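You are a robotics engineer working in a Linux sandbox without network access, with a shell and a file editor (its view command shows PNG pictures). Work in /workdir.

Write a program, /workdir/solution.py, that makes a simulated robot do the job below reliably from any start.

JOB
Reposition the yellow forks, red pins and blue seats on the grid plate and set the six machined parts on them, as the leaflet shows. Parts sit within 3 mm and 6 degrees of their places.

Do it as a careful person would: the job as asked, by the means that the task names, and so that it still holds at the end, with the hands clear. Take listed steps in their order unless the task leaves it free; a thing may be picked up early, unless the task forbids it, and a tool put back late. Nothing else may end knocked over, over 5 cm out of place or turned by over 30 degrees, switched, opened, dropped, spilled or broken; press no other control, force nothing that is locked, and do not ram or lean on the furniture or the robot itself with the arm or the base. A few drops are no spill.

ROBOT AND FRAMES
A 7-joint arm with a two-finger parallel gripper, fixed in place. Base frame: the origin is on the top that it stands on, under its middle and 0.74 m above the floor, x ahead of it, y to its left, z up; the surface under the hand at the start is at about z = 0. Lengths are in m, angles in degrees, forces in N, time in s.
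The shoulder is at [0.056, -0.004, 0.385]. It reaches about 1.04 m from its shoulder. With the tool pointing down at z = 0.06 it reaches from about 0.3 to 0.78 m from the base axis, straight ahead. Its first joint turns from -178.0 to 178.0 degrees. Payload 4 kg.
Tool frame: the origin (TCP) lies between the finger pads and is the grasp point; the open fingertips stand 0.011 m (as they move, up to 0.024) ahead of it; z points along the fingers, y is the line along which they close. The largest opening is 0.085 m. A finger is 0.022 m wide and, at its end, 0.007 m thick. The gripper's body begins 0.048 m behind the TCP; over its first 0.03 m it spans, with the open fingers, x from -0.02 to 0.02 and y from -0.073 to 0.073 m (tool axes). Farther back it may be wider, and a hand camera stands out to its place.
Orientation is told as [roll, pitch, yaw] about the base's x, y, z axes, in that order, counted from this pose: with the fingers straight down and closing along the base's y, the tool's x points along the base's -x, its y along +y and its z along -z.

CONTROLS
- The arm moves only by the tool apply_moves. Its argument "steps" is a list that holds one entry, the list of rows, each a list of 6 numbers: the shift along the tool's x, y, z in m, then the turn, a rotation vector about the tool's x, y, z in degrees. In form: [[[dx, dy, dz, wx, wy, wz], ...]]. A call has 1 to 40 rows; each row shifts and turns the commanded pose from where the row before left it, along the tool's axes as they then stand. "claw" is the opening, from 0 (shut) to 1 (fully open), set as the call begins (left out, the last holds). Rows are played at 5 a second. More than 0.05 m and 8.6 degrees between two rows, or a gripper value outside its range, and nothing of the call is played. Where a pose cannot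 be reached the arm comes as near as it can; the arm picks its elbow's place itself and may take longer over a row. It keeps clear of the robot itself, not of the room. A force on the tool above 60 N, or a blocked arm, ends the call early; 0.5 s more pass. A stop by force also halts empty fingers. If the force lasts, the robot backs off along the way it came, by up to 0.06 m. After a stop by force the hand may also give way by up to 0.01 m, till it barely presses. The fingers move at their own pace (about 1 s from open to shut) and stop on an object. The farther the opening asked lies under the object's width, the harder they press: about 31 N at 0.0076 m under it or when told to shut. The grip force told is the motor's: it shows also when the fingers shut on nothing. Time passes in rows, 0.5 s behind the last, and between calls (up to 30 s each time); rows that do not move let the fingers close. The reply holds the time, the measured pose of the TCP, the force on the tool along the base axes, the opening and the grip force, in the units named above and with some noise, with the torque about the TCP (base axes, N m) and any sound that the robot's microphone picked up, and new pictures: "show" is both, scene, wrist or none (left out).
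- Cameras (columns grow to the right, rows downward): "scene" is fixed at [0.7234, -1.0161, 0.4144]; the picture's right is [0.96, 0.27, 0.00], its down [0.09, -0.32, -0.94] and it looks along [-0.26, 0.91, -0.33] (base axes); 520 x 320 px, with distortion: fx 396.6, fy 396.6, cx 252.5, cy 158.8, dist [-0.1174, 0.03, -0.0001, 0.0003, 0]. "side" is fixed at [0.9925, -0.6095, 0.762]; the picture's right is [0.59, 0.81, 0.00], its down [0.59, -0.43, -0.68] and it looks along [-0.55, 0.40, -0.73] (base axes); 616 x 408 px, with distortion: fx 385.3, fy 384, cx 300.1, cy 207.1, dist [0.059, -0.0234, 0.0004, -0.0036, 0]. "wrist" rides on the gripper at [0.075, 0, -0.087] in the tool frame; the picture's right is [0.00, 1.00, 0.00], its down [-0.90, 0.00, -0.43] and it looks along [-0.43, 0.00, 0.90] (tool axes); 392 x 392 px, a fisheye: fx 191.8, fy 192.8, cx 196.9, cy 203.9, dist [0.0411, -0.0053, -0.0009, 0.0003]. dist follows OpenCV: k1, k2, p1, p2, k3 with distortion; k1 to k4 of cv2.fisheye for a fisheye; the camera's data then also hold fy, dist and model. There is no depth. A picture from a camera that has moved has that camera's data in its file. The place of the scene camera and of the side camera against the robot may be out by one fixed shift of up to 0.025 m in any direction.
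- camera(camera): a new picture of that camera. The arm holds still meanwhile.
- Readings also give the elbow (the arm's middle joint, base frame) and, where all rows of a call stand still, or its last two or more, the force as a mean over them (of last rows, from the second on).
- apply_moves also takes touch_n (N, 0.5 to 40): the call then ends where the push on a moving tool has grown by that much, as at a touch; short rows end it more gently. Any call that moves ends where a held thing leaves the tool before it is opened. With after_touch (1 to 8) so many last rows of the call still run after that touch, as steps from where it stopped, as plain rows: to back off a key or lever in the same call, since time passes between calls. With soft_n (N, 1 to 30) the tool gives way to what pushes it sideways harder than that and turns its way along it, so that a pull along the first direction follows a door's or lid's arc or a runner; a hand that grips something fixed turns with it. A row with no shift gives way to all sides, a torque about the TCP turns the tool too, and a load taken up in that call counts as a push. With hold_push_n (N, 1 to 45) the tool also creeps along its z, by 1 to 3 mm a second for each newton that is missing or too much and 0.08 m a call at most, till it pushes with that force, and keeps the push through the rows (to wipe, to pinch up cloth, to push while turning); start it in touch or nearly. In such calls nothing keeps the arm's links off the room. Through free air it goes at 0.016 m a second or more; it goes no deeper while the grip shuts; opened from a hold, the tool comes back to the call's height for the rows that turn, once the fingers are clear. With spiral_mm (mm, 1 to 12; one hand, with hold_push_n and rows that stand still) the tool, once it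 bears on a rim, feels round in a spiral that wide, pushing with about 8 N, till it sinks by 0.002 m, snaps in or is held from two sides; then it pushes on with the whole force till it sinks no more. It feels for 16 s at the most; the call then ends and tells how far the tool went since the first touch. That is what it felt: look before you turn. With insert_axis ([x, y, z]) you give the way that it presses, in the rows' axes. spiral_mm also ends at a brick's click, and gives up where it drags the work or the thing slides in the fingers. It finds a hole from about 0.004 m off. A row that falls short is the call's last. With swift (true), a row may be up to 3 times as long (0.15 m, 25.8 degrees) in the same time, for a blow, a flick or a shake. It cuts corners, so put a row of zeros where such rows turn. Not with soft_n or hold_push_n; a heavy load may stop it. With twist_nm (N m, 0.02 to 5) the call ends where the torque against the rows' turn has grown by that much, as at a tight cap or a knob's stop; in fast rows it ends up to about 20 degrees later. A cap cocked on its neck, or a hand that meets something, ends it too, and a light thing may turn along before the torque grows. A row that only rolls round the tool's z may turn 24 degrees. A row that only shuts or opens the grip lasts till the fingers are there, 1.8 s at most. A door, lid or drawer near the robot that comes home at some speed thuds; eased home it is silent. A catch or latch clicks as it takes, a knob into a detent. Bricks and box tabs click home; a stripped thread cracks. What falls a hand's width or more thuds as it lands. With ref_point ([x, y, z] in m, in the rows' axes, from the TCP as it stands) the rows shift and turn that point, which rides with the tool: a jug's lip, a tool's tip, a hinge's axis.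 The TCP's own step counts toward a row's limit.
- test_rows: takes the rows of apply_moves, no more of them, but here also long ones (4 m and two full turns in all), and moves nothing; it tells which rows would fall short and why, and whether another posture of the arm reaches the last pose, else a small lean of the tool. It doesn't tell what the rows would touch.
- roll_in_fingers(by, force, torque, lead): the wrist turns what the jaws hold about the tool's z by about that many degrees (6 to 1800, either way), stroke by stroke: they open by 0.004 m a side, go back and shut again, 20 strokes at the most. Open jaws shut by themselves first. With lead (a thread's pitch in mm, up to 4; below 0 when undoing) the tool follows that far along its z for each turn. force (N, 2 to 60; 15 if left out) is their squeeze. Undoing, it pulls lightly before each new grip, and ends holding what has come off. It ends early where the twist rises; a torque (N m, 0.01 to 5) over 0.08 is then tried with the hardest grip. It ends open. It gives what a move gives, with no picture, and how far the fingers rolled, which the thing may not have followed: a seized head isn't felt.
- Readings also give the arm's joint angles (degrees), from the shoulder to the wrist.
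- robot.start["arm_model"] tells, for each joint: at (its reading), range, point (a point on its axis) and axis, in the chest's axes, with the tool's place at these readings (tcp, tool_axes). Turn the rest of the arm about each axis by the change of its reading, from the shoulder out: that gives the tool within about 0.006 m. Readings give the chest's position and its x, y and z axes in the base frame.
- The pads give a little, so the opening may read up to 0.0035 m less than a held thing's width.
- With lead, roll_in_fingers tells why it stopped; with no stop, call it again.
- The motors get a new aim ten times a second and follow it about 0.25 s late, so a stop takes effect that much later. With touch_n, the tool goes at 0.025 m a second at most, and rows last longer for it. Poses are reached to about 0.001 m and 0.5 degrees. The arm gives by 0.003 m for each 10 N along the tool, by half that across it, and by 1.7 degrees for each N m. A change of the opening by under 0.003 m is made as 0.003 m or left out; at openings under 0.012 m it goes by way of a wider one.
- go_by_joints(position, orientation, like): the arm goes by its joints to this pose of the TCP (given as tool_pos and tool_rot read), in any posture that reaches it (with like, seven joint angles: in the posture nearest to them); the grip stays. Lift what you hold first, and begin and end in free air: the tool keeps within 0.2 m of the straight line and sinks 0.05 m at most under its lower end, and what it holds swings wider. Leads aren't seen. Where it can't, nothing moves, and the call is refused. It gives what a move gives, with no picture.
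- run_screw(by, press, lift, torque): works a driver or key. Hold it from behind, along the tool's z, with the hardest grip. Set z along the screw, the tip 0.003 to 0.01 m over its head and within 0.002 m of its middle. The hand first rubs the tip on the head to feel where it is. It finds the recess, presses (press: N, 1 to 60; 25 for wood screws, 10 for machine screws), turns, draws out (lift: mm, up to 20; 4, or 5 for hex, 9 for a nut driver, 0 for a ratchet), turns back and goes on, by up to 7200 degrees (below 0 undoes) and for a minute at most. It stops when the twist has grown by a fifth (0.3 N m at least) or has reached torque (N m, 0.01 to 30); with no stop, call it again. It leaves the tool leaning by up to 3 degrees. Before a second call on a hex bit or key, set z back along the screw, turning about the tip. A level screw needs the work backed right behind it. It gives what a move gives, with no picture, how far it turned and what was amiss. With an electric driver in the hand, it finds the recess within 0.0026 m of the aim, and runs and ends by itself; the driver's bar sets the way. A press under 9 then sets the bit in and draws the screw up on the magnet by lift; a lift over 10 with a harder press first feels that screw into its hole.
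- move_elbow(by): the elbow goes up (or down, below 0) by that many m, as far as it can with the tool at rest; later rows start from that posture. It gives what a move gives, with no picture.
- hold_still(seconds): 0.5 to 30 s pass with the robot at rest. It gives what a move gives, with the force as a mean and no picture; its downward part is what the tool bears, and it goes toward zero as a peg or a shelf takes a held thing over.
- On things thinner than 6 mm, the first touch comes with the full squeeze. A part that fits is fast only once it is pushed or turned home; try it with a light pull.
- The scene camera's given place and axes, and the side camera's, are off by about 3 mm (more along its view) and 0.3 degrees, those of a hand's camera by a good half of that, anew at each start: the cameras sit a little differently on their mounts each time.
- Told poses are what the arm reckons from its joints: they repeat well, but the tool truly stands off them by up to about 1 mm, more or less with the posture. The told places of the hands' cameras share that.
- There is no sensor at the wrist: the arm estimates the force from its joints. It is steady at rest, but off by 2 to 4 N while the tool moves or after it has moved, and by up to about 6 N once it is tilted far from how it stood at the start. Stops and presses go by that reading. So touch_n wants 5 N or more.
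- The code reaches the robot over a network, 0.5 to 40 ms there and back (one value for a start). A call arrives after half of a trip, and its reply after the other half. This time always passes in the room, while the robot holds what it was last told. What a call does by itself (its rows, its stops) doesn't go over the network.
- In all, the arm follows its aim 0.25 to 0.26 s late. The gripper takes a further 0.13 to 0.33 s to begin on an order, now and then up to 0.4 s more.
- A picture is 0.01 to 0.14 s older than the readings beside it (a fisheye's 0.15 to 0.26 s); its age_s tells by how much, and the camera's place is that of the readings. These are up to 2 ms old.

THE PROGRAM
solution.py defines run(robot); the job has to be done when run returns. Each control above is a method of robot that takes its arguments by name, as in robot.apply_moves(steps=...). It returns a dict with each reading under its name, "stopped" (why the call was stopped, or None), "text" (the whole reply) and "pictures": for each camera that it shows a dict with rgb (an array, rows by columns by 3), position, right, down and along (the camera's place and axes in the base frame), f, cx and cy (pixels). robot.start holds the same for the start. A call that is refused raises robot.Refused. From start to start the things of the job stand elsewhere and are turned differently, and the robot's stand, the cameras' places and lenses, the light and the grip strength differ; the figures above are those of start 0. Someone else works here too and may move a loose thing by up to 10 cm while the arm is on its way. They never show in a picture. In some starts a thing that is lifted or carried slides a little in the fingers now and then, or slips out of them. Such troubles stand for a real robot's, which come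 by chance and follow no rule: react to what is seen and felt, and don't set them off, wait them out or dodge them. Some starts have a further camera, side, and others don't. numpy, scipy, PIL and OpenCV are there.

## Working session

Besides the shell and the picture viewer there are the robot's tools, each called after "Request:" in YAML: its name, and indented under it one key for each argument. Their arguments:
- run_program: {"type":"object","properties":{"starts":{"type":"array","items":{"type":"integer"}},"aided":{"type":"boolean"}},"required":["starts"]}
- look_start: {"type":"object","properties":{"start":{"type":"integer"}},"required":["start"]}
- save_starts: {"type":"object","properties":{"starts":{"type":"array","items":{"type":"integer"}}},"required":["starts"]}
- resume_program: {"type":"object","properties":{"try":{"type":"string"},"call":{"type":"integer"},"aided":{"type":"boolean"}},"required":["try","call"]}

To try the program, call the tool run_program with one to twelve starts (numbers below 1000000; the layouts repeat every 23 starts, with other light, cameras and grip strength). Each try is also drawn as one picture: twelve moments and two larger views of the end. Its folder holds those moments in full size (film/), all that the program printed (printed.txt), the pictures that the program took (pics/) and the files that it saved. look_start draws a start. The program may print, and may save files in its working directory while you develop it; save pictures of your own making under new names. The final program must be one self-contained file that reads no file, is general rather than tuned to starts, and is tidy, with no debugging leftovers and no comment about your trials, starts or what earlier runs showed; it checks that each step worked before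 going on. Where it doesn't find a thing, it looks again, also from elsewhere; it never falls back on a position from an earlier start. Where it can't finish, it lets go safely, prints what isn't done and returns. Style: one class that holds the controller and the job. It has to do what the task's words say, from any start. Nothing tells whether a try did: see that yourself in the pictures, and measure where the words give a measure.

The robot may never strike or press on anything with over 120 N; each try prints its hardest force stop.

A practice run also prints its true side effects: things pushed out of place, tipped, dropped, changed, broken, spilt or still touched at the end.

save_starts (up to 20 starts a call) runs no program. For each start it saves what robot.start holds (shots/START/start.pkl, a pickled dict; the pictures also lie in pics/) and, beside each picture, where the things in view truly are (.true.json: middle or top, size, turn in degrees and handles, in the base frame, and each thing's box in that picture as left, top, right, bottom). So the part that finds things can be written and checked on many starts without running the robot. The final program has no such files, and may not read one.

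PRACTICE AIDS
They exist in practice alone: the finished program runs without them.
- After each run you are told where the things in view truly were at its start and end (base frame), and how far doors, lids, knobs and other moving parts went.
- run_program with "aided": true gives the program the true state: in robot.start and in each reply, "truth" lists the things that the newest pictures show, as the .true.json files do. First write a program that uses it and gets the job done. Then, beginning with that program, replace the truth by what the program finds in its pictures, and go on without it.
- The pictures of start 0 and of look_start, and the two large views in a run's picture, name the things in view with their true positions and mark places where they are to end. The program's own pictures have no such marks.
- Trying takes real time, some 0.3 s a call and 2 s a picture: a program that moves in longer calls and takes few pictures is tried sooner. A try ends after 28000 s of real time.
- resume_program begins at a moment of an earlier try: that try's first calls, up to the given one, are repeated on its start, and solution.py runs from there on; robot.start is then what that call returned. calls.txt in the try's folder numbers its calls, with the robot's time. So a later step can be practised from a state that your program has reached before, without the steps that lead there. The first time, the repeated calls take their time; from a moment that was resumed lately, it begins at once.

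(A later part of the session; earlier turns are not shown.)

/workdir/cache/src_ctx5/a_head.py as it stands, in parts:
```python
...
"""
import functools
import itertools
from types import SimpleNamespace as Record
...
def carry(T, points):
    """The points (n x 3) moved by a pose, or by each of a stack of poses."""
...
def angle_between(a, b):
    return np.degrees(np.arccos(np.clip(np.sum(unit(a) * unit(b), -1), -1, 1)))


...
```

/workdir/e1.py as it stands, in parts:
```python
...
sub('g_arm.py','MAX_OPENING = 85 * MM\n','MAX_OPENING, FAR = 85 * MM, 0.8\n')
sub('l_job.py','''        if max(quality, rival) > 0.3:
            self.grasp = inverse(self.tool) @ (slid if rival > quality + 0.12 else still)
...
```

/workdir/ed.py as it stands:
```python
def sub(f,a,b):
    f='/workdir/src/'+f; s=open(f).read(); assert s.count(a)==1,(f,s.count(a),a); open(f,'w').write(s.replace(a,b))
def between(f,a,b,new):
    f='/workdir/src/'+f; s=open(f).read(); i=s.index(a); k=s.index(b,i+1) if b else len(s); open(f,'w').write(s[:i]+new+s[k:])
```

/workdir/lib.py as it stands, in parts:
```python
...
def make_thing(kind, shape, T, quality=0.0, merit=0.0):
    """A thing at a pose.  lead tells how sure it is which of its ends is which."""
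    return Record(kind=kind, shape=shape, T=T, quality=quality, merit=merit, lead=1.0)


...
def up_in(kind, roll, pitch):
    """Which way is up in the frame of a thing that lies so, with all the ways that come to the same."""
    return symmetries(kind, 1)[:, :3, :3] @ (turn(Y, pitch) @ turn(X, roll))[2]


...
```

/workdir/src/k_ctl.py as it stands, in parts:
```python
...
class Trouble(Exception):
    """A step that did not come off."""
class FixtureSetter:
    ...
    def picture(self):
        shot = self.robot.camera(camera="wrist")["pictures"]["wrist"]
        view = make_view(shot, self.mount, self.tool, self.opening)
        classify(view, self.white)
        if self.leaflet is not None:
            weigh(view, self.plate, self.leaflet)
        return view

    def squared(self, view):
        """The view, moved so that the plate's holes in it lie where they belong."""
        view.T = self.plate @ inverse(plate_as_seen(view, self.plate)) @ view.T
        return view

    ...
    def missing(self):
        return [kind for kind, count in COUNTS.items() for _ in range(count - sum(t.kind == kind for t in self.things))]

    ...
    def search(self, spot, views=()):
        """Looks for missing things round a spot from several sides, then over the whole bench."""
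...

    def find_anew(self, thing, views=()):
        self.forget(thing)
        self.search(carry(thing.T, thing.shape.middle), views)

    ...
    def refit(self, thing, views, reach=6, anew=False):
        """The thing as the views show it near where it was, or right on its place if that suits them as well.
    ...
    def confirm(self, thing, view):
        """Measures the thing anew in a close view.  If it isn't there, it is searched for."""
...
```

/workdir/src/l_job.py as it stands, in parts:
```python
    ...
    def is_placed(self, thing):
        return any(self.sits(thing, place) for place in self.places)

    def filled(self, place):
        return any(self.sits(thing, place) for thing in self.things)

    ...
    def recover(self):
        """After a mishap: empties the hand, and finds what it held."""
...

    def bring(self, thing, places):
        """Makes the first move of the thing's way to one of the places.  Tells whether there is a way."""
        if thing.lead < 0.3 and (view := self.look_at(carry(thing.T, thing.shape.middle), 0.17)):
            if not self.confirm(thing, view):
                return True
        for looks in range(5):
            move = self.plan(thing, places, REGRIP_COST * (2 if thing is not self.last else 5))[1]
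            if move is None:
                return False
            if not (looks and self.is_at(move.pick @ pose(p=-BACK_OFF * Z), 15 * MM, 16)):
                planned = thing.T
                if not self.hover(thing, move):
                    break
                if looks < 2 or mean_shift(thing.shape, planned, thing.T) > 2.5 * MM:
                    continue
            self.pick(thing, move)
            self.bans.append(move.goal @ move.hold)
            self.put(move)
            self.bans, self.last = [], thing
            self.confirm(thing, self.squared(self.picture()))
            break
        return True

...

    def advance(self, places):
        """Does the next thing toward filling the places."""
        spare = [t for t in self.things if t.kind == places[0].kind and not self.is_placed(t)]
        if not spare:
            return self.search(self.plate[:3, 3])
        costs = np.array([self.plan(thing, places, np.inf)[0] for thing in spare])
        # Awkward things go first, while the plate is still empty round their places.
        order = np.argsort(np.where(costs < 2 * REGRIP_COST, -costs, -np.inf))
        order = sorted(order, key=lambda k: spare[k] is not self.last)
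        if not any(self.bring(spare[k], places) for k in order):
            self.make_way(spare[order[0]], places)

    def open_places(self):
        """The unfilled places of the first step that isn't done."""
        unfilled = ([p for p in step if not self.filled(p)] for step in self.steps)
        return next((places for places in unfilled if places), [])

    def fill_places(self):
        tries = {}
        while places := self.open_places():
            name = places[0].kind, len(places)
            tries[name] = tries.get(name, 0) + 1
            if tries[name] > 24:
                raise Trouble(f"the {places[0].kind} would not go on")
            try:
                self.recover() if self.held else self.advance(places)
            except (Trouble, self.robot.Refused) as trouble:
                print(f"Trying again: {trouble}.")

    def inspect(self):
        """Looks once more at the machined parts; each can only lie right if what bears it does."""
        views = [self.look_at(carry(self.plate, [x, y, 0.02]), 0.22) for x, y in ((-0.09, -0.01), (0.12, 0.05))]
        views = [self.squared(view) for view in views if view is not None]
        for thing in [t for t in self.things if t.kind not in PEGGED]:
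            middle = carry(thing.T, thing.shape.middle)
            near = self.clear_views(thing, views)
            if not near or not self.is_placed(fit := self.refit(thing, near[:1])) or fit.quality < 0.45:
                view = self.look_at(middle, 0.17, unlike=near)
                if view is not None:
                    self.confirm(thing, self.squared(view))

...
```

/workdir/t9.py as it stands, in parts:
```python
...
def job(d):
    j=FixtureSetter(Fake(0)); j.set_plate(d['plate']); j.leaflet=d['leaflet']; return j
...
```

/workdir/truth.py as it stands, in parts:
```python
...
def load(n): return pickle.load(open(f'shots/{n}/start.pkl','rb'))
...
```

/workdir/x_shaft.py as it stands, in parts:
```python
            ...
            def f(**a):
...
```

```bash
cd /workdir && for d in runs/028*; do echo == $d; grep -E "release|RESULT|trouble" $d/dbg.txt | cut -d']' -f2- | paste - - | sed 's/RESULT . -\?1//; s/release //' | cut -c1-130; done
```

```text
== runs/028_start66
  true 0 [-128.    37.5  -53.8] fit 0.0 [-128.5   38.7  -53.8]	 B -1 F [ 1.   3.4 -2.7] roll -0.4
  true 2 [-0.1 -1.6  0.2] fit -1.8 [-0.4 -0.9 -0. ]	 C 1 F [ 1.2 -2.2 -1.1] roll 0.0
  true 1 [-0.1  0.4  0.2] fit 0.9 [ 0.   1.3 -0. ]	 D -1 F [-0.6  0.2 -0.2] roll -0.3
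  true 7 [-0.1  0.4  0.2] fit 6.6 [ 0.1  1.3 -0. ]	 E 1 F [ 1.8 -1.8 -1.3] roll -0.3
  true 11 [-1.1 -0.6  0.2] fit -10.9 [-0.6  0.  -0. ]	 A -1 F [ 0.8  0.2 -1.6] roll -0.2
  true 1 [-1.1 -0.6  0.2] fit -1.0 [-0.   0.2 -0. ]	 B 1 F [ 1.2 -2.7 -1.9] roll 0.1
  true 1 [-0.1  0.4  0.2] fit 0.3 [ 0.6  1.2 -0. ]	 C -1 F [ 1.5  2.7 -2. ] roll -0.1
  true 1 [-0.1 -1.6  0.2] fit -1.2 [-0.2 -0.7 -0. ]	 D 1 F [1.3 1.1 1.7] roll 0.1
  true 1 [-1.1 -0.6  0.2] fit 0.4 [-0.5  0.2 -0. ]	 E -1 F [1.7 4.1 0.2] roll -0.5
  true 11 [-1.1 -0.6  0.2] fit 11.4 [-0.1  0.6 -0. ]	 A 1 F [0.8 0.7 1.2] roll -0.1
  true 1 [-1.1 -0.6  0.2] fit -1.0 [ 0.2  0.2 -0. ]	 B -1 F [ 0.2  2.7 -1.8] roll -0.4
  true 11 [-0.1 -0.6  0.2] fit 11.5 [ 0.7  0.6 -0. ]	 C 1 F [-1.7 -2.6 -2. ] roll -0.1
  true 2 [-0.1  0.4  0.2] fit 1.5 [ 0.2  1.2 -0. ]	 D -1 F [ 0.6 -0.6 -0.4] roll 0.3
  true 11 [-2.1  0.4  0.2] fit 11.2 [-0.7  1.  -0. ]	 E 1 F [ 0.7 -3.4  2.2] roll 0.1
  true 0 [-0.1  0.4  0.2] fit 0.3 [ 0.6  1.2 -0. ]	
== runs/028_start67
 A 1 F [ 2.3 -1.9 -0.3] roll 0.1	  true 59 [0.7 0.7 0.2] fit 2.1 [0.8 0.9 0. ]
 B -1 F [ 1.   3.7 -2.2] roll -0.1	  true 56 [-1.3 -0.3  0.2] fit 2.9 [-0.2  0.  -0. ]
 C 1 F [ 1.  -0.6 -2.7] roll -0.2	  true 59 [-1.3  0.7  0.2] fit 0.5 [-0.7  0.9 -0. ]
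 D -1 F [2.4 1.2 1.2] roll -0.1	  true 56 [0.7 0.7 0.2] fit 3.8 [ 0.9  0.9 -0. ]
 E 1 F [ 1.5 -2.1 -0.2] roll -0.3	  true 61 [-1.3  0.7  0.2] fit -0.2 [-0.7  1.1 -0. ]
 A -1 F [ 0.4 -0.4 -0.9] roll -0.2	  true 56 [-1.3 -0.3  0.2] fit 4.0 [-0.2  0.4 -0. ]
 B 1 F [ 1.  -0.8 -2.9] roll -0.0	  true 58 [-1.3  0.7  0.2] fit 2.8 [-0.1  1.2 -0. ]
 C -1 F [-0.   4.  -1.9] roll -0.2	  true 56 [-1.3 -1.3  0.2] fit 3.5 [-0.1 -0.7 -0. ]
 D 1 F [ 0.8  1.8 -0.9] roll 0.0	  true 56 [-0.3 -0.3  0.2] fit 3.8 [ 0.1  0.2 -0. ]
 E -1 F [0.7 5.5 0.2] roll -0.4	  true 56 [-0.3 -0.3  0.2] fit 4.5 [ 0.4 -0.2 -0. ]
 A 1 F [ 0.3  1.4 -1.2] roll -0.2	  true 56 [-0.3  0.7  0.2] fit 4.3 [-0.3  0.6 -0. ]
 B -1 F [ 2.   3.3 -3.5] roll -0.0	  true 56 [-0.3 -0.3  0.2] fit 3.7 [ 0.5 -0.  -0. ]
 C 1 F [ 1.2 -1.7 -2.2] roll 0.1	  true 60 [-0.3  0.7  0.2] fit 0.8 [ 0.5  1.2 -0. ]
 D -1 F [2.2 0.7 3.9] roll -0.1	  true 56 [-0.3  0.7  0.2] fit 4.6 [ 1.   0.8 -0. ]
 E 1 F [ 2.1 -2.2 -0.2] roll -0.2	  true 60 [-1.3  0.7  0.2] fit 0.3 [-0.3  0.9 -0. ]
== runs/028_start80
 A 1 F [ 1.4  1.  -1.8] roll -0.2	  true 0 [ 1.6 -0.4  0.2] fit -1.0 [ 0.  -0.2  0. ]
 B -1 F [ 2.8  2.  -2.7] roll -0.3	  true 1 [ 0.6 -0.4  0.2] fit -1.1 [-0.9 -0.4  0. ]
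 C 1 F [ 0.6 -2.  -3.3] roll -0.3	  true 2 [0.6 1.6 0.2] fit 1.6 [-0.7  1.3  0. ]
 D -1 F [ 0.6  1.3 -0.4] roll -0.1	  true 0 [1.6 0.6 0.2] fit -0.8 [ 0.   0.5 -0. ]
 E 1 F [ 0.9 -2.2 -1.9] roll -0.1	  true 0 [1.6 1.6 0.2] fit -0.0 [-0.3  1.4  0. ]
 A -1 F [ 1.4  0.7 -0.4] roll -0.0	  true 1 [1.6 0.6 0.2] fit -1.4 [0.4 0.1 0. ]
 B 1 F [ 0.4 -0.8 -2.2] roll 0.0	  true 1 [1.6 1.6 0.2] fit 0.5 [-0.2  1.3  0. ]
 C -1 F [ 1.6  3.8 -1.3] roll -0.1	  true 11 [1.6 0.6 0.2] fit 11.3 [-0.2  0.6 -0. ]
 D 1 F [1.8 0.9 1.3] roll -0.3	  true 4 [ 0.6 -0.4  0.2] fit -4.9 [-0.6 -0.2 -0. ]
 E -1 F [ 2.4  4.3 -1.4] roll 0.1	  true 11 [0.6 0.6 0.2] fit 11.8 [-0.9  0.8 -0. ]
 A 1 F [ 0.1  0.3 -3.9] roll -0.3	  true 1 [0.6 0.6 0.2] fit -1.6 [-0.4  0.2 -0. ]
 B -1 F [ 0.2  3.5 -1.6] roll -0.4	  true 2 [ 0.6 -0.4  0.2] fit -1.8 [-0.5 -0.5  0. ]
 C 1 F [ 0.1 -3.2 -1.1] roll 0.1	  true 11 [1.6 0.6 0.2] fit -10.8 [0. 0. 0.]
 D -1 F [2.2 1.2 1.1] roll -0.1	  true 1 [-0.4  0.6  0.2] fit -1.1 [-1.3  0.  -0. ]
 E 1 F [ 2.2 -2.3 -0.7] roll -0.2	  true 11 [0.6 0.6 0.2] fit -10.5 [-0.5  0.1  0. ]
```

```bash
cd /workdir && python3 - <<'E'
from ed import *
sub('l_job.py','''    def filled(self, place):''','''    def has_rolled(self, thing):
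        """Whether the thing is the shaft, in its forks, with no flat lying level."""
        return thing.kind == "shaft" and self.is_placed(thing) and \\
            angle_between(up_in("shaft", 0, 0), thing.T[2, :3]).min() > 5.3

    def filled(self, place):''')
sub('l_job.py','''    def bring(self, thing, places):''','''    def bring(self, thing, places, repeats=3):''')
sub('l_job.py','''            self.confirm(thing, self.squared(self.picture()))
            break
''','''            if self.confirm(thing, self.squared(self.picture())) and self.has_rolled(thing) and repeats:
                self.bring(thing, places, repeats - 1)
            break
''')
between('l_job.py','    def advance(self, places):','        costs = np.array(','''    def advance(self, spare, places):
        """Does the next thing toward getting one of the spare things onto one of the places."""
''')
between('l_job.py','    def fill_places(self):','    def inspect(','''    def fill_places(self):
        """Works through the steps in their order; a mishap is put right before going on."""
        tries = collections.Counter()
        while places := self.open_places():
            kind = places[0].kind
            tries[kind, len(places)] += 1
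            if tries[kind, len(places)] > 24:
                raise Trouble(f"the {kind} would not go on")
            spare = [t for t in self.things if t.kind == kind and not self.is_placed(t)]
            try:
                if self.held:
                    self.recover()
                elif spare:
                    self.advance(spare, places)
                elif not self.comb_bench(kind):
                    break
            except (Trouble, self.robot.Refused) as trouble:
                print(f"Trying again: {trouble}.")
        if places:
            raise Trouble(f"a {places[0].kind} is nowhere to be seen")

''')
sub('k_ctl.py','''    def find_anew(self''','''    def comb_bench(self, kind):
        """Searches one part of the bench after another.  Tells whether a thing of the kind turned up."""
        before = self.missing().count(kind)
        for x, y in ((0, 0), (0.38, 0.1), (0.35, -0.2), (0, -0.25), (-0.35, -0.2), (-0.38, 0.1), (0.12, 0.05), (-0.12, 0.05)):
            self.search(carry(self.plate, [x, y, 0]))
            if self.missing().count(kind) < before:
                return True
        return False

    def find_anew(self''')
sub('a_head.py','import functools\n','import collections\nimport functools\n')
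E
python3 build.py; cat > t52.py <<'E'
from t16 import *
import sys
for g in sorted(sum((glob.glob('runs/%s*/log.pkl'%r) for r in sys.argv[1:]),[])):
    d=pickle.load(open(g,'rb')); es=[e for e in d['log'] if e['tag']=='confirm' and e['kind']=='shaft' and e['T'][2,3]>0.06]
    if not es: continue
    e=es[-1]; j=job(d); t=make_thing('shaft',SH['shaft'],e['T']); j.things=[make_thing(k,SH[k],T) for k,T in e['others']]+[t]
    v=vw(d,e); f=j.refit(t,[v],anew=not j.is_placed(t)); tr=[x['tilt'] for x in e['truth'] if x['name']=='brass shaft'][0]
    print('%d:%.1f%s/%.2f'%(min(tr%60,-tr%60),angle_between(up_in("shaft", 0, 0), f.T[2, :3]).min(),'R'*int(j.has_rolled(f)),f.quality),end='  ')
E
export OMP_NUM_THREADS=1 OPENBLAS_NUM_THREADS=1; python3 t52.py 020 022 023 025
```

```text
1:1.1/0.69  0:0.9/0.70  11:10.4R/0.60  1:0.6/0.61  8:7.6R/0.61  1:1.1/0.63  4:4.3/0.75  4:4.5/0.46  1:1.3/0.70  11:13.7R/0.49  2:1.0/0.55  4:4.2/0.77  3:3.6/0.51  4:2.7/0.76  2:1.7/0.65  6:5.7R/0.40  4:3.2/0.72  3:3.4/0.57  4:4.3/0.65  2:1.4/0.39  11:11.7R/0.56  11:10.3R/0.54  3:3.8/0.71  0:0.0/0.61  0:3.1/0.69  0:0.2/0.65  0:0.3/0.43  5:5.5R/0.66  4:4.2/0.65  5:4.4/0.59  4:4.7/0.67  1:0.5/0.50  5:5.5R/0.47  4:4.1/0.76  0:0.7/0.63  
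```

```bash
cd /workdir && awk 'length>120{print FILENAME":"FNR": "$0}' src/*.py | cut -c1-190; python3 - <<'E'
import ast,re,collections
s=open('/workdir/lib.py').read(); t=ast.parse(s)
names=collections.Counter(re.findall(r'[A-Za-z_]\w*',s))
for n in ast.walk(t):
    if isinstance(n,(ast.FunctionDef,)) and names[n.name]<2: print('unused def',n.name)
    if isinstance(n,ast.Assign):
        for x in ast.walk(n.targets[0]):
            if isinstance(x,ast.Name) and names[x.id]<2: print('unused',x.id)
            if isinstance(x,ast.Attribute) and names[x.attr]<2: print('unused attr',x.attr)
    if isinstance(n,ast.keyword) and n.arg and names[n.arg]<2: print('kw once',n.arg,end='; ')
for f in ast.walk(t):
    if isinstance(f,ast.FunctionDef):
        st={x.id for x in ast.walk(f) if isinstance(x,ast.Name) and isinstance(x.ctx,ast.Store)}|{a.arg for a in f.args.args}
        ld={x.id for x in ast.walk(f) if isinstance(x,ast.Name) and isinstance(x.ctx,ast.Load)}
        if st-ld-{'_','self'}: print('\nunused local',f.name,st-ld-{'_'})
        if not ast.get_docstring(f) and len(f.body)>3: print('\nno doc',f.name,end='')
E
```

```text
src/b_shapes.py:115:         "seat": make_shape([prism(disc(18.9), "z", 12.7, 35.4, "blue"), prism(disc(5.1, sides=16), "z", 0.3, 12.7, "metal")],
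src/e_fit.py:48:     return shape.shiny and view.plate is not None and np.any(abs(carry(inverse(view.plate) @ T, shape.middle)[:2]) > PLATE_HALF)
src/e_fit.py:123:     return Record(points=points, pixels=pixels, normals=normals, off=np.clip(off, -reach, reach), weight=weight, main=main)
src/f_find.py:11:           "tie bar": [(0, 0), (0, 90)], "pillow block": [(0, 0), (90, 0)], **dict.fromkeys(ROUND[2:], [(0, 0), (84, 0)])}
src/f_find.py:80:     view.evidence = {colour: np.dstack([share * weight, weight]).astype(np.float32) for colour, (share, weight) in says.items()}
src/f_find.py:168:                 inner, outer = (volume.ravel()[starts[:, None, None] + np.round((p + level * Z) / cell).astype(int) @ strides]
src/f_find.py:296:                 taken = any(np.hypot(*(carry(t.T, t.shape.inner) - spot)[:, :2].T).min() < 12 * MM for t in known + found)
src/g_arm.py:171:                 found.append((costs[k] + min(strain[:k + 1, w].max(), 1), q[k, w], np.isfinite(strain[:k + 1, w]).all()))
src/h_plan.py:35:         offsets = level_grid(np.arange(-side, side + 1, step), np.arange(-6, 22, step), 0)[..., [0, 2, 1]] * MM - tip * Z
src/h_plan.py:38:         share = soft(np.minimum(11 * MM - abs(at[..., 0]), 18 * MM - abs(at[..., 2] - tip + 18 * MM)), 0.5 * MM, MM) + 1e-9
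src/h_plan.py:108:     tips = up[3] + up[2] * tip_reach(grips.width)[:, None] - 11 * MM * abs(up[0]) - grips.width[:, None] / 2 * abs(up[1])
src/h_plan.py:116:     return Record(poses=T[None], slack=np.zeros(1), cost=np.zeros((1, 1)), best=np.zeros(1), checked=np.ones((1, 1), bool))
src/h_plan.py:126:         strain = np.max([postures(end)[1] for end in (tools, tools @ pose(p=-BACK_OFF * Z), shifted(tools, 0.05 * Z))], 0)
src/h_plan.py:157:         return np.min(np.array([s.best[usable] for s in stations]) + (stations[k].best + grips.cost)[usable], 1, initial=np.inf)
src/h_plan.py:183:                     whole = np.where(s.checked[usable], np.inf, s.cost[usable] + (both[usable] - s.best[usable])[:, None])
src/h_plan.py:211:     return Record(kind=kind, holes=holes.split(), on_plate=pose(turn(Z, yaw), middle + height * MM * Z), depth=depth * MM)
src/h_plan.py:227:     free = (room.tops <= level) & np.all((local > BENCH[0] + 0.03) & (local < BENCH[1]), -1) & (stand_distance(grid) > 0.03)
src/k_ctl.py:281:         self.things += recognise(self.shapes, self.missing(), self.things, views, self.plate, self.leaflet, middle, reach)
src/k_ctl.py:335:         for x, y in ((0, 0), (0.38, 0.1), (0.35, -0.2), (0, -0.25), (-0.35, -0.2), (-0.38, 0.1), (0.12, 0.05), (-0.12, 0.05)):
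src/l_job.py:150:         starts = [shifted(pivot @ pose(turn(Y, angle)) @ inverse(pivot) @ last, slide) for angle in (0, -12, 12, -25, 25)
src/l_job.py:203:             if np.linalg.norm(carry(planned, middle) - carry(self.grasp, middle)) > 4 * MM or twist(planned, self.grasp) > 8:
src/l_job.py:366:         print("Not done: " + ", ".join(f"{p.kind} at {'-'.join(p.holes)}" for p in undone) if undone else "All is in place.")
unused def run
unused def __init__
kw once borderValue; kw once dtype; kw once fx; kw once interpolation; kw once return_inverse; kw once indexing; kw once borderType; kw once default; kw once anchor; kw once orientation; kw once seconds; kw once rcond; kw once spiral_mm; kw once deg; 
no doc pose
no doc make_shapes
no doc project
no doc __init__
no doc go_by_joints
no doc picture
unused local plan_with_grasp {'cost'}
```

```bash
cd /workdir && ls && wc -l src/*.py && awk 'length>120{print FILENAME":"FNR}' src/*.py && cat build.py
```

```text
base_ex.py
build.py
cache
cal.py
cal006.npy
dims.py
dl.sh
e1.py
ed.py
fake.py
jl.py
kin0.py
lg.py
lib.py
m2.py
m3.py
m4.py
m5.py
mont.py
o1
o2
odd.sh
ov.py
pics
plates.pkl
runs
shots
solution.py
src
start0
sumup.py
sv.py
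t1.py
t10.py
t11.py
t12.py
t13.py
t14.py
t15.py
t16.py
t17.py
t18.py
t19.py
t2.py
t20.py
t21.py
t22.py
t23.py
t24.py
t25.py
t26.py
t27.py
t28.py
t29.py
t3.out
t3.py
t30.py
t31.py
t32.py
t33.py
t34.py
t35.py
t36.py
t37.py
t38.py
t39.py
t4.py
t40.py
t41.py
t42.py
t43.py
t44.py
t44h.py
t45.py
t46.py
t47.py
t48.py
t49.py
t5.py
t50.py
t51.py
t52.py
t6.py
t7.py
t8.py
t9.py
truth.py
v
vx.py
x_dbg.py
x_drop.py
x_exp.py
x_part.py
x_q.py
x_shaft.py
x_survey.py
    90 src/a_head.py
   135 src/b_shapes.py
    61 src/c_cam.py
   123 src/d_plate.py
   174 src/e_fit.py
   308 src/f_find.py
   188 src/g_arm.py
   267 src/h_plan.py
   382 src/k_ctl.py
   366 src/l_job.py
     4 src/z_run.py
  2098 total
src/b_shapes.py:115
src/e_fit.py:48
src/e_fit.py:123
src/f_find.py:11
src/f_find.py:80
src/f_find.py:168
src/f_find.py:296
src/g_arm.py:171
src/h_plan.py:35
src/h_plan.py:38
src/h_plan.py:108
src/h_plan.py:116
src/h_plan.py:126
src/h_plan.py:157
src/h_plan.py:183
src/h_plan.py:211
src/h_plan.py:227
src/k_ctl.py:281
src/k_ctl.py:335
src/l_job.py:150
src/l_job.py:203
src/l_job.py:366
import glob,sys
src=''.join(open(f).read() for f in sorted(glob.glob('/workdir/src/*.py')))
open('/workdir/lib.py','w').write(src)
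if len(sys.argv)>1:
    extra=open(sys.argv[1]).read() if sys.argv[1]!='final' else ''
    open('/workdir/solution.py','w').write(src.rstrip('\n')+'\n'+('\n\n'+extra if extra else ''))
```

```bash
cd /workdir && cat src/a_head.py src/b_shapes.py src/c_cam.py src/d_plate.py
```

```text
"""Sets up the fixture plate as its leaflet shows.

Every thing is found by fitting its shape to the hand camera's pictures.  A
grip is chosen that suits both where the thing lies and where it belongs; if
there is none, the thing is first set down somewhere handier.  The thing in the
hand and the plate's holes are measured in one picture just before it goes in,
and every step is checked by eye before the next.  Poses are 4 x 4 matrices in
the base frame, lengths are in metres.
"""
import collections
import functools
import itertools
from types import SimpleNamespace as Record

import cv2
import numpy as np
from scipy.optimize import least_squares
from scipy.spatial.transform import Rotation

MM = 0.001
X, Y, Z = np.eye(3)
DOWN = np.diag([-1.0, 1.0, -1.0])


# ---------------------------------------------------------------- geometry

def unit(v):
    v = np.asarray(v, float)
    return v / (np.linalg.norm(v, axis=-1, keepdims=True) + 1e-12)


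def turn(axis, degrees):
    """Rotation matrix (or a stack of them) about an axis."""
    a = np.radians(degrees)[..., None, None]
    K = np.cross(np.eye(3), unit(axis))
    return np.eye(3) + np.sin(a) * K + (1 - np.cos(a)) * (K @ K)


def pose(R=np.eye(3), p=(0, 0, 0)):
    R, p = np.asarray(R, float), np.asarray(p, float)
    T = np.zeros(np.broadcast_shapes(R.shape[:-2], p.shape[:-1]) + (4, 4))
    T[..., :3, :3], T[..., :3, 3], T[..., 3, 3] = R, p, 1
    return T


def inverse(T):
    R = np.swapaxes(T[..., :3, :3], -1, -2)
    return pose(R, -(R @ T[..., :3, 3:])[..., 0])


def carry(T, points):
    """The points (n x 3) moved by a pose, or by each of a stack of poses."""
    points = np.asarray(points, float)
    if T.ndim == 2:
        return points @ T[:3, :3].T + T[:3, 3]
    if points.ndim == 1:
        return T[..., :3, :3] @ points + T[..., :3, 3]
    return points @ np.swapaxes(T[..., :3, :3], -1, -2) + T[..., None, :3, 3]


def shifted(T, by):
    return pose(T[..., :3, :3], T[..., :3, 3] + by)


def small_pose(x):
    """The pose given by a shift and a rotation vector."""
    return pose(Rotation.from_rotvec(x[3:6]).as_matrix(), x[:3])


def rotation_vector(R):
    return Rotation.from_matrix(R).as_rotvec()


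def angle_between(a, b):
    return np.degrees(np.arccos(np.clip(np.sum(unit(a) * unit(b), -1), -1, 1)))


def twist(A, B):
    """The angle by which two poses differ."""
    return np.degrees(np.arccos(np.clip((np.sum(A[..., :3, :3] * B[..., :3, :3], (-1, -2)) - 1) / 2, -1, 1)))


def heading(v):
    return np.degrees(np.arctan2(v[..., 1], v[..., 0]))


def wrap(degrees):
    return (degrees + 180) % 360 - 180


# ---------------------------------------------------------------- the things
# A thing is a few prisms, in mm, standing upright on the origin, x along it.

def rectangle(x0, x1, y0, y1):
    return np.array([[x0, y0], [x1, y0], [x1, y1], [x0, y1]], float)


def arc(x, y, radius, start, end, count):
    a = np.radians(np.linspace(start, end, count))
    return np.stack([x + radius * np.cos(a), y + radius * np.sin(a)], 1)


def disc(radius, x=0, y=0, sides=36):
    return arc(x, y, radius, 0, 360, sides + 1)[:-1]


def prism(outline, axis, low, high, colour):
    frame = {"x": [Y, Z, X], "y": [X, Z, Y], "z": [X, Y, Z]}[axis]
    return Record(outline=outline * MM, frame=np.array(frame), low=low * MM, high=high * MM, colour=colour)


def prism_distance(part, points):
    """Signed distance from the points to a prism."""
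    step, size = 0.25 * MM, 800
    mask = np.zeros((size, size), np.uint8)
    cv2.fillPoly(mask, [np.round((part.outline / step + size / 2) * 16).astype(np.int32)], 1, shift=4)
    flat = (cv2.distanceTransform(1 - mask, cv2.DIST_L2, 5) - cv2.distanceTransform(mask, cv2.DIST_L2, 5)) * step
    local = points @ part.frame.T
    across = sample(flat, local[..., :2] / step + size / 2, 0.1)
    along = np.maximum(part.low - local[..., 2], local[..., 2] - part.high)
    return np.maximum(across, along)


def prism_edges(part, spacing=2.5 * MM):
    """Points on a prism's edges: place, direction and the two faces' normals."""
    a, b = part.outline, np.roll(part.outline, -1, 0)
    tangents = np.c_[unit(b - a), np.zeros(len(a))]
    normals = np.cross(tangents, Z)
    rows = []
    for k in range(len(a)):
        count = max(1, round(np.linalg.norm(b[k] - a[k]) / spacing))
        for s, (w, cap) in itertools.product((np.arange(count) + 0.5) / count, ((part.low, -Z), (part.high, Z))):
            rows.append([np.r_[a[k] + s * (b[k] - a[k]), w], tangents[k], normals[k], cap])
        count = max(1, round((part.high - part.low) / spacing))
        for s in (np.arange(count) + 0.5) / count:
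            rows.append([np.r_[a[k], part.low + s * (part.high - part.low)], Z, normals[k - 1], normals[k]])
    return np.array(rows) @ part.frame


def make_shape(parts, bores=()):
    """Everything that is needed to see, grip and avoid a thing.

    bores are the mouths of its holes: middle (mm), outward normal, radius (mm).
    """
    edges, colours = [], []
    for part in parts:
        e = prism_edges(part)
        outside = e[:, 0] + unit(e[:, 2] + e[:, 3]) * 0.4 * MM
        free = np.ones(len(e), bool)
        for other in parts:
            if other is not part:
                free &= prism_distance(other, outside) > 0.45 * MM
        edges.append(e[free])
        colours += [part.colour] * free.sum()
    for middle, normal, radius in bores:
        ring = turn(normal, np.arange(0, 360, 20)) @ unit(np.cross(normal, [1, 1, 1]))
        edges.append(np.stack([(middle + ring * radius) * MM, np.cross(normal, ring), -ring, ring * 0 + normal], 1))
        colours += ["bore"] * len(ring)
    edges = np.concatenate(edges)
    low = np.round(edges[:, 0].min(0), 3) - 3 * MM
    high = edges[:, 0].max(0) + 3.5 * MM
    cells = np.stack(np.meshgrid(*[np.arange(a, b, MM) for a, b in zip(low, high)], indexing="ij"), -1)
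    each = np.stack([prism_distance(part, cells) for part in parts])
    field = each.min(0)
    skin = (field < 0) & (field > -1.2 * MM)
    main = parts[0].colour
    core = each[[part.colour == main for part in parts]].min(0)
    inner = cells[(core < -1.5 * MM) & (core > -3 * MM)]
    return Record(edges=edges, colours=np.array(colours), colour=main, low=low, field=field,
                  middle=(edges[:, 0].min(0) + edges[:, 0].max(0)) / 2,
                  sharp=np.sum(edges[:, 2] * edges[:, 3], 1) < 0.7,
                  skin=spread(np.r_[edges[:, 0], cells[skin]], 260), inner=spread(inner, 48),
                  bare=cells[skin & (core > 0.5 * MM)], solid=cells[skin])


def spread(points, count):
    """Some of the points, as far apart from each other as can be."""
    chosen, gaps = [], np.linalg.norm(points - points.mean(0), axis=1)
    for k in range(count):
        chosen.append(points[np.argmax(gaps)])
        new = np.linalg.norm(points - chosen[-1], axis=1)
        gaps = np.minimum(gaps, new) if k else new
    return np.array(chosen)


def depth_in(shape, points):
    """How deep the points (in the thing's frame) lie inside it; below 0 outside."""
    index = np.clip(np.round((points - shape.low) / MM).astype(int), 0, np.array(shape.field.shape) - 1)
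    return -shape.field[index[..., 0], index[..., 1], index[..., 2]]


def make_shapes():
    upright = np.r_[[[-34, 22.3], [34, 22.3]], arc(27.5, 68.5, 6.5, 0, 90, 5), [[12.5, 75], [9, 71.5]],
                    arc(0, 60, 9, 0, -180, 9), [[-9, 71.5], [-12.5, 75]], arc(-27.5, 68.5, 6.5, 90, 180, 5)]
    boss = np.r_[[[-18, 9.7], [18, 9.7]], arc(8, 34, 10, 0, 90, 4), arc(-8, 34, 10, 90, 180, 4)]
    shapes = {
        "fork": make_shape([prism(rectangle(-40, 40, -13.6, 22), "z", 13, 22.3, "yellow"),
                            prism(upright, "y", 8.3, 22, "yellow"),
                            prism(disc(4.7, -30, sides=16), "z", 0.5, 13, "metal"),
                            prism(disc(4.7, 30, sides=16), "z", 0.5, 13, "metal")],
                           [((x, -1.7, 22.3), Z, 3.75) for x in (-30, 30)]),
        "pin": make_shape([prism(disc(11.85), "z", 13, 28.2, "red"), prism(disc(4.9, sides=16), "z", 0.3, 13, "metal"),
                           prism(disc(3.8, sides=16), "z", 28.2, 43, "metal"),
                           prism(disc(2, sides=8), "z", 43, 46.5, "metal")]),
        "seat": make_shape([prism(disc(18.9), "z", 12.7, 35.4, "blue"), prism(disc(5.1, sides=16), "z", 0.3, 12.7, "metal")],
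                           [((0, 0, 35.4), Z, 15.6)]),
        "shaft": make_shape([prism(disc(13.86, sides=6), "x", -35, 35, "brass"),
                             prism(disc(7.75, sides=24), "x", -59.6, -35, "brass"),
                             prism(disc(7.75, sides=24), "x", 35, 59.6, "brass")]),
        "pillow block": make_shape([prism(rectangle(-42, 42, -16, 16), "z", 0.3, 9.7, "metal"),
                                    prism(boss, "y", -16, 16, "metal")],
                                   [((x, 0, z), n, 4.6) for x in (-30, 30) for z, n in ((0.3, -Z), (9.7, Z))]
                                   + [((0, 16 * s, 26), s * Y, 8.5) for s in (-1, 1)]),
        "tie bar": make_shape([prism(rectangle(-53.7, 53.7, -10.9, 10.9), "z", 0, 15, "black")],
                              [((x, 0, z), n, 4.5) for x in (-42.5, 42.5) for z, n in ((0, -Z), (15, Z))]),
    }
    for name, colour in (("brass bush", "brass"), ("steel bush", "metal"), ("nylon bush", "metal")):
        shapes[name] = make_shape([prism(disc(17), "z", 29.6, 38.6, colour), prism(disc(14), "z", 0, 29.6, colour)],
                                  [((0, 0, 38.6), Z, 6.9), ((0, 0, 0), -Z, 6.9)])
    for kind, shape in shapes.items():
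        shape.ways, shape.leanings = (resting(kind, shape, lies) for lies in (LYING[kind], leanings(kind)))
        shape.grips, shape.shiny = make_grips(kind, shape), kind in ("steel bush", "pillow block")
    return shapes


# ---------------------------------------------------------------- pictures

def make_view(picture, mount=np.eye(4), tool=None, opening=0.0):
    """A picture with its camera's pose (mount corrects the told one) and the hand that it rides on."""
    u, _, vt = np.linalg.svd(np.stack([picture[k] for k in ("right", "down", "along")], 1))
    told = pose(u @ vt, picture["position"])
    return Record(rgb=np.asarray(picture["rgb"])[..., :3], told=told, T=told @ mount, tool=tool, opening=opening,
                  plate=None, f=np.array([picture["f"], picture.get("fy", picture["f"])]),
                  c=np.array([picture["cx"], picture["cy"]]),
                  dist=np.array(picture.get("dist", np.zeros(5)), float),
                  fisheye=picture.get("model") == "fisheye")


def project(view, points):
    x = (np.asarray(points) - view.T[:3, 3]) @ view.T[:3, :3]
    k = view.dist
    if view.fisheye:
        r = np.hypot(x[..., 0], x[..., 1]) + 1e-12
        a = np.arctan2(r, x[..., 2])
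        s = np.minimum(a * a, 3.0)
        gain = a * (1 + s * (k[0] + s * (k[1] + s * (k[2] + s * k[3])))) / r
    else:
        depth = np.maximum(x[..., 2], 1e-3)
        s = np.minimum((x[..., 0] ** 2 + x[..., 1] ** 2) / depth ** 2, 1.5)
        gain = (1 + s * (k[0] + s * k[1])) / depth
    return x[..., :2] * gain[..., None] * view.f + view.c


def rays(view, pixels):
    """Unit directions, in the base frame, in which the pixels look."""
    d = (np.asarray(pixels, float) - view.c) / view.f
    seen = np.linalg.norm(d, axis=-1) + 1e-12
    k, a = view.dist, seen
    for _ in range(6):
        s = a * a
        a = seen / (1 + s * (k[0] + s * (k[1] + (s * (k[2] + s * k[3]) if view.fisheye else 0))))
    a = a if view.fisheye else np.arctan(a)
    local = np.concatenate([d * (np.sin(a) / seen)[..., None], np.cos(a)[..., None]], -1)
    return local @ view.T[:3, :3].T


def on_level(view, pixels, z):
    """Where the pixels' rays meet the level z (far off if they never do)."""
    d = rays(view, pixels)
    return view.T[:3, 3] + d * ((z - view.T[2, 3]) / np.minimum(d[..., 2], -1e-3))[..., None]


def sample(image, pixels, border=0.0):
    """The image's values at the pixels (any shape x 2), interpolated."""
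    flat = np.clip(np.asarray(pixels, np.float32).reshape(-1, 2), -9, 4000)
    count = len(flat)
    flat = np.concatenate([flat, np.zeros((1024 - count % 1024, 2), np.float32)]).reshape(-1, 1024, 2)
    values = cv2.remap(image, flat, None, cv2.INTER_LINEAR, borderValue=(border,) * 4)
    return values.reshape(-1, *image.shape[2:])[:count].reshape(np.shape(pixels)[:-1] + image.shape[2:])


def level_grid(xs, ys, z):
    gx, gy = np.meshgrid(xs, ys)
    return np.stack([gx, gy, np.full_like(gx, z)], -1)


# ---------------------------------------------------------------- the plate

PITCH, PLATE_TOP = 60 * MM, 20 * MM
PLATE_HALF = np.array([220, 125]) * MM
PLATE_BOX = np.r_[-PLATE_HALF, -PLATE_TOP], np.r_[PLATE_HALF, -1.5 * MM]
HOLE_NAMES = [column + row for column in "ABCDEFG" for row in "1234"]
HOLES = np.array([[(i - 3) * PITCH, (j - 1.5) * PITCH, 0] for i in range(7) for j in range(4)])
RED_CORNER = np.array([-213, -118, 0]) * MM


def dark_spots(view):
    """Places at the plate's height that look like its holes."""
    step = 2 * MM
    eye = view.T[:3, 3]
    grid = level_grid(np.arange(0.05, 1.1, step), np.arange(-0.85, 0.85, step), PLATE_TOP)
    flat = sample(view.rgb.astype(np.float32), project(view, grid))
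    grey = np.log(flat.mean(2) + 8)
    ring = cv2.getStructuringElement(cv2.MORPH_ELLIPSE, (15, 15))
    depth = cv2.GaussianBlur(cv2.morphologyEx(grey, cv2.MORPH_BLACKHAT, ring), (0, 0), 2.5)
    peak = (depth == cv2.dilate(depth, ring)) & (depth > 0.2)
    peak &= unit(eye - grid)[..., 2] > 0.25
    order = np.argsort(-depth[peak])[:200]
    return grid[peak][order, :2]


def find_plate(view):
    """The plate's pose (x from column A to G, y from row 1 to 4), or None."""
    spots = dark_spots(view) @ [1, 1j]
    apart = spots[None] - spots[:, None]
    best, cells = 0, None
    for i, j in zip(*np.nonzero(np.triu(abs(abs(apart) - PITCH) < 5 * MM))):
        origin, step = spots[i], apart[i, j]
        for reach in (1.5, 3.5, 6.5):
            at = (spots - origin) / step
            near = (abs(at - np.round(at)) < 0.1) & (abs(at) < reach)
            if near.sum() < 4:
                break
            design = np.stack([np.ones(near.sum()), np.round(at[near])], 1)
            origin, step = np.linalg.lstsq(design, spots[near], rcond=None)[0]
        if near.sum() > best and abs(abs(step) - PITCH) < 5 * MM:
            best, cells, lattice = near.sum(), np.round(at[near]), (origin, step)
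    if best < 14:
        return None
    windows = []
    for way in (1, 1j):
        c = cells / way
        for a, b in itertools.product(range(-6, 1), range(-3, 1)):
            inside = (c.real > a - 0.5) & (c.real < a + 6.5) & (c.imag > b - 0.5) & (c.imag < b + 3.5)
            windows.append((inside.sum(), lattice[0] + lattice[1] * way * complex(a + 3, b + 1.5), lattice[1] * way))
    windows.sort(key=lambda w: -w[0])
    if windows[0][0] < max(14, windows[1][0] + 2):
        return None
    _, middle, along = windows[0]
    plates = [pose(turn(Z, np.angle(along, deg=True) + flip), [middle.real, middle.imag, PLATE_TOP])
              for flip in (0, 180)]
    patch = RED_CORNER + level_grid(*[np.linspace(-4 * MM, 4 * MM, 5)] * 2, 0).reshape(-1, 3)
    colours = [sample(view.rgb.astype(np.float32), project(view, carry(T, patch))) for T in plates]
    red = [np.mean(c[:, 0] > 1.35 * np.maximum(c[:, 1], c[:, 2]) + 5) for c in colours]
    if abs(red[0] - red[1]) < 0.25:
        return None
    return plates[int(np.argmax(red))]


def measure_holes(view, plate, reach=6 * MM):
    """Numbers and pixels of the empty holes that the view shows clearly."""
    step, half = 0.5 * MM, 23
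    slack = round(reach / step)
    radius = np.hypot(*np.mgrid[-half:half + 1, -half:half + 1]) * step
    template = (soft(radius, 5.7 * MM, MM) + soft(radius, 9 * MM, MM)).astype(np.float32)
    side = np.arange(-half - slack, half + slack + 1) * step
    patch = level_grid(side, side, 0) @ plate[:3, :3].T
    grey = view.rgb.mean(2, dtype=np.float32)
    holes = carry(plate, HOLES)
    steep = unit(view.T[:3, 3] - holes)[:, 2] > 0.3
    numbers, pixels = [], []
    for k in np.nonzero(steep & in_sight(view, holes))[0]:
        fit = cv2.matchTemplate(sample(grey, project(view, holes[k] + patch)), template, cv2.TM_CCOEFF_NORMED)
        _, top, _, (x, y) = cv2.minMaxLoc(fit)
        if top > 0.85 and 0 < min(x, y) and max(x, y) < 2 * slack:
            lines = (fit[y, x - 1:x + 2], fit[y - 1:y + 2, x])
            fine = [0.5 * (a - c) / min(a + c - 2 * b, -1e-9) for a, b, c in lines]
            numbers.append(k)
            pixels.append(project(view, carry(plate, HOLES[k] + np.r_[np.add([x, y], fine) - slack, 0] * step)))
    return np.array(numbers, int), np.reshape(pixels, (-1, 2))


def calibrate(views, plate):
    """The plate's pose and the hand camera's true mount, from the holes in several views."""
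    seen = [(view, *measure_holes(view, plate, 10 * MM)) for view in views]
    seen = [s for s in seen if len(s[1]) >= 6]
    doubt = np.r_[[20, 20, 0.3, 20], [1.5] * 3, [3] * 3, np.tile([0.5] * 3 + [0.7] * 3, len(seen))] * MM

    def place(x):
        return plate @ small_pose(np.r_[x[:3], 0, 0, x[3]])

    def misfit(x):
        errors = [x / doubt * 0.15]
        for k, (view, numbers, pixels) in enumerate(seen):
            moved = Record(**{**vars(view), "T": view.told @ small_pose(x[4:10]) @ small_pose(x[10 + 6 * k:])})
            errors.append((project(moved, carry(place(x), HOLES[numbers])) - pixels).ravel())
        return np.concatenate(errors)

    x = least_squares(misfit, np.zeros(len(doubt)), x_scale=doubt, loss="soft_l1", f_scale=0.4).x
    return place(x), small_pose(x[4:10])


def plate_as_seen(view, plate):
    """The plate's pose according to this view, which shares the arm's small errors."""
    numbers, pixels = measure_holes(view, plate, 4 * MM)
    if len(numbers) < 3:
        return plate
    pivot = pose(p=HOLES[numbers].mean(0))
    doubt = np.array([1.5, 1.5, 1.2, 1.5, 1.5, 2]) * MM

    def place(x):
        return plate @ pivot @ small_pose(x) @ inverse(pivot)

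    def misfit(x):
        return np.r_[x / doubt * 0.2, (project(view, carry(place(x), HOLES[numbers])) - pixels).ravel()]

    return place(least_squares(misfit, np.zeros(6), x_scale=doubt, loss="soft_l1", f_scale=0.3).x)
```

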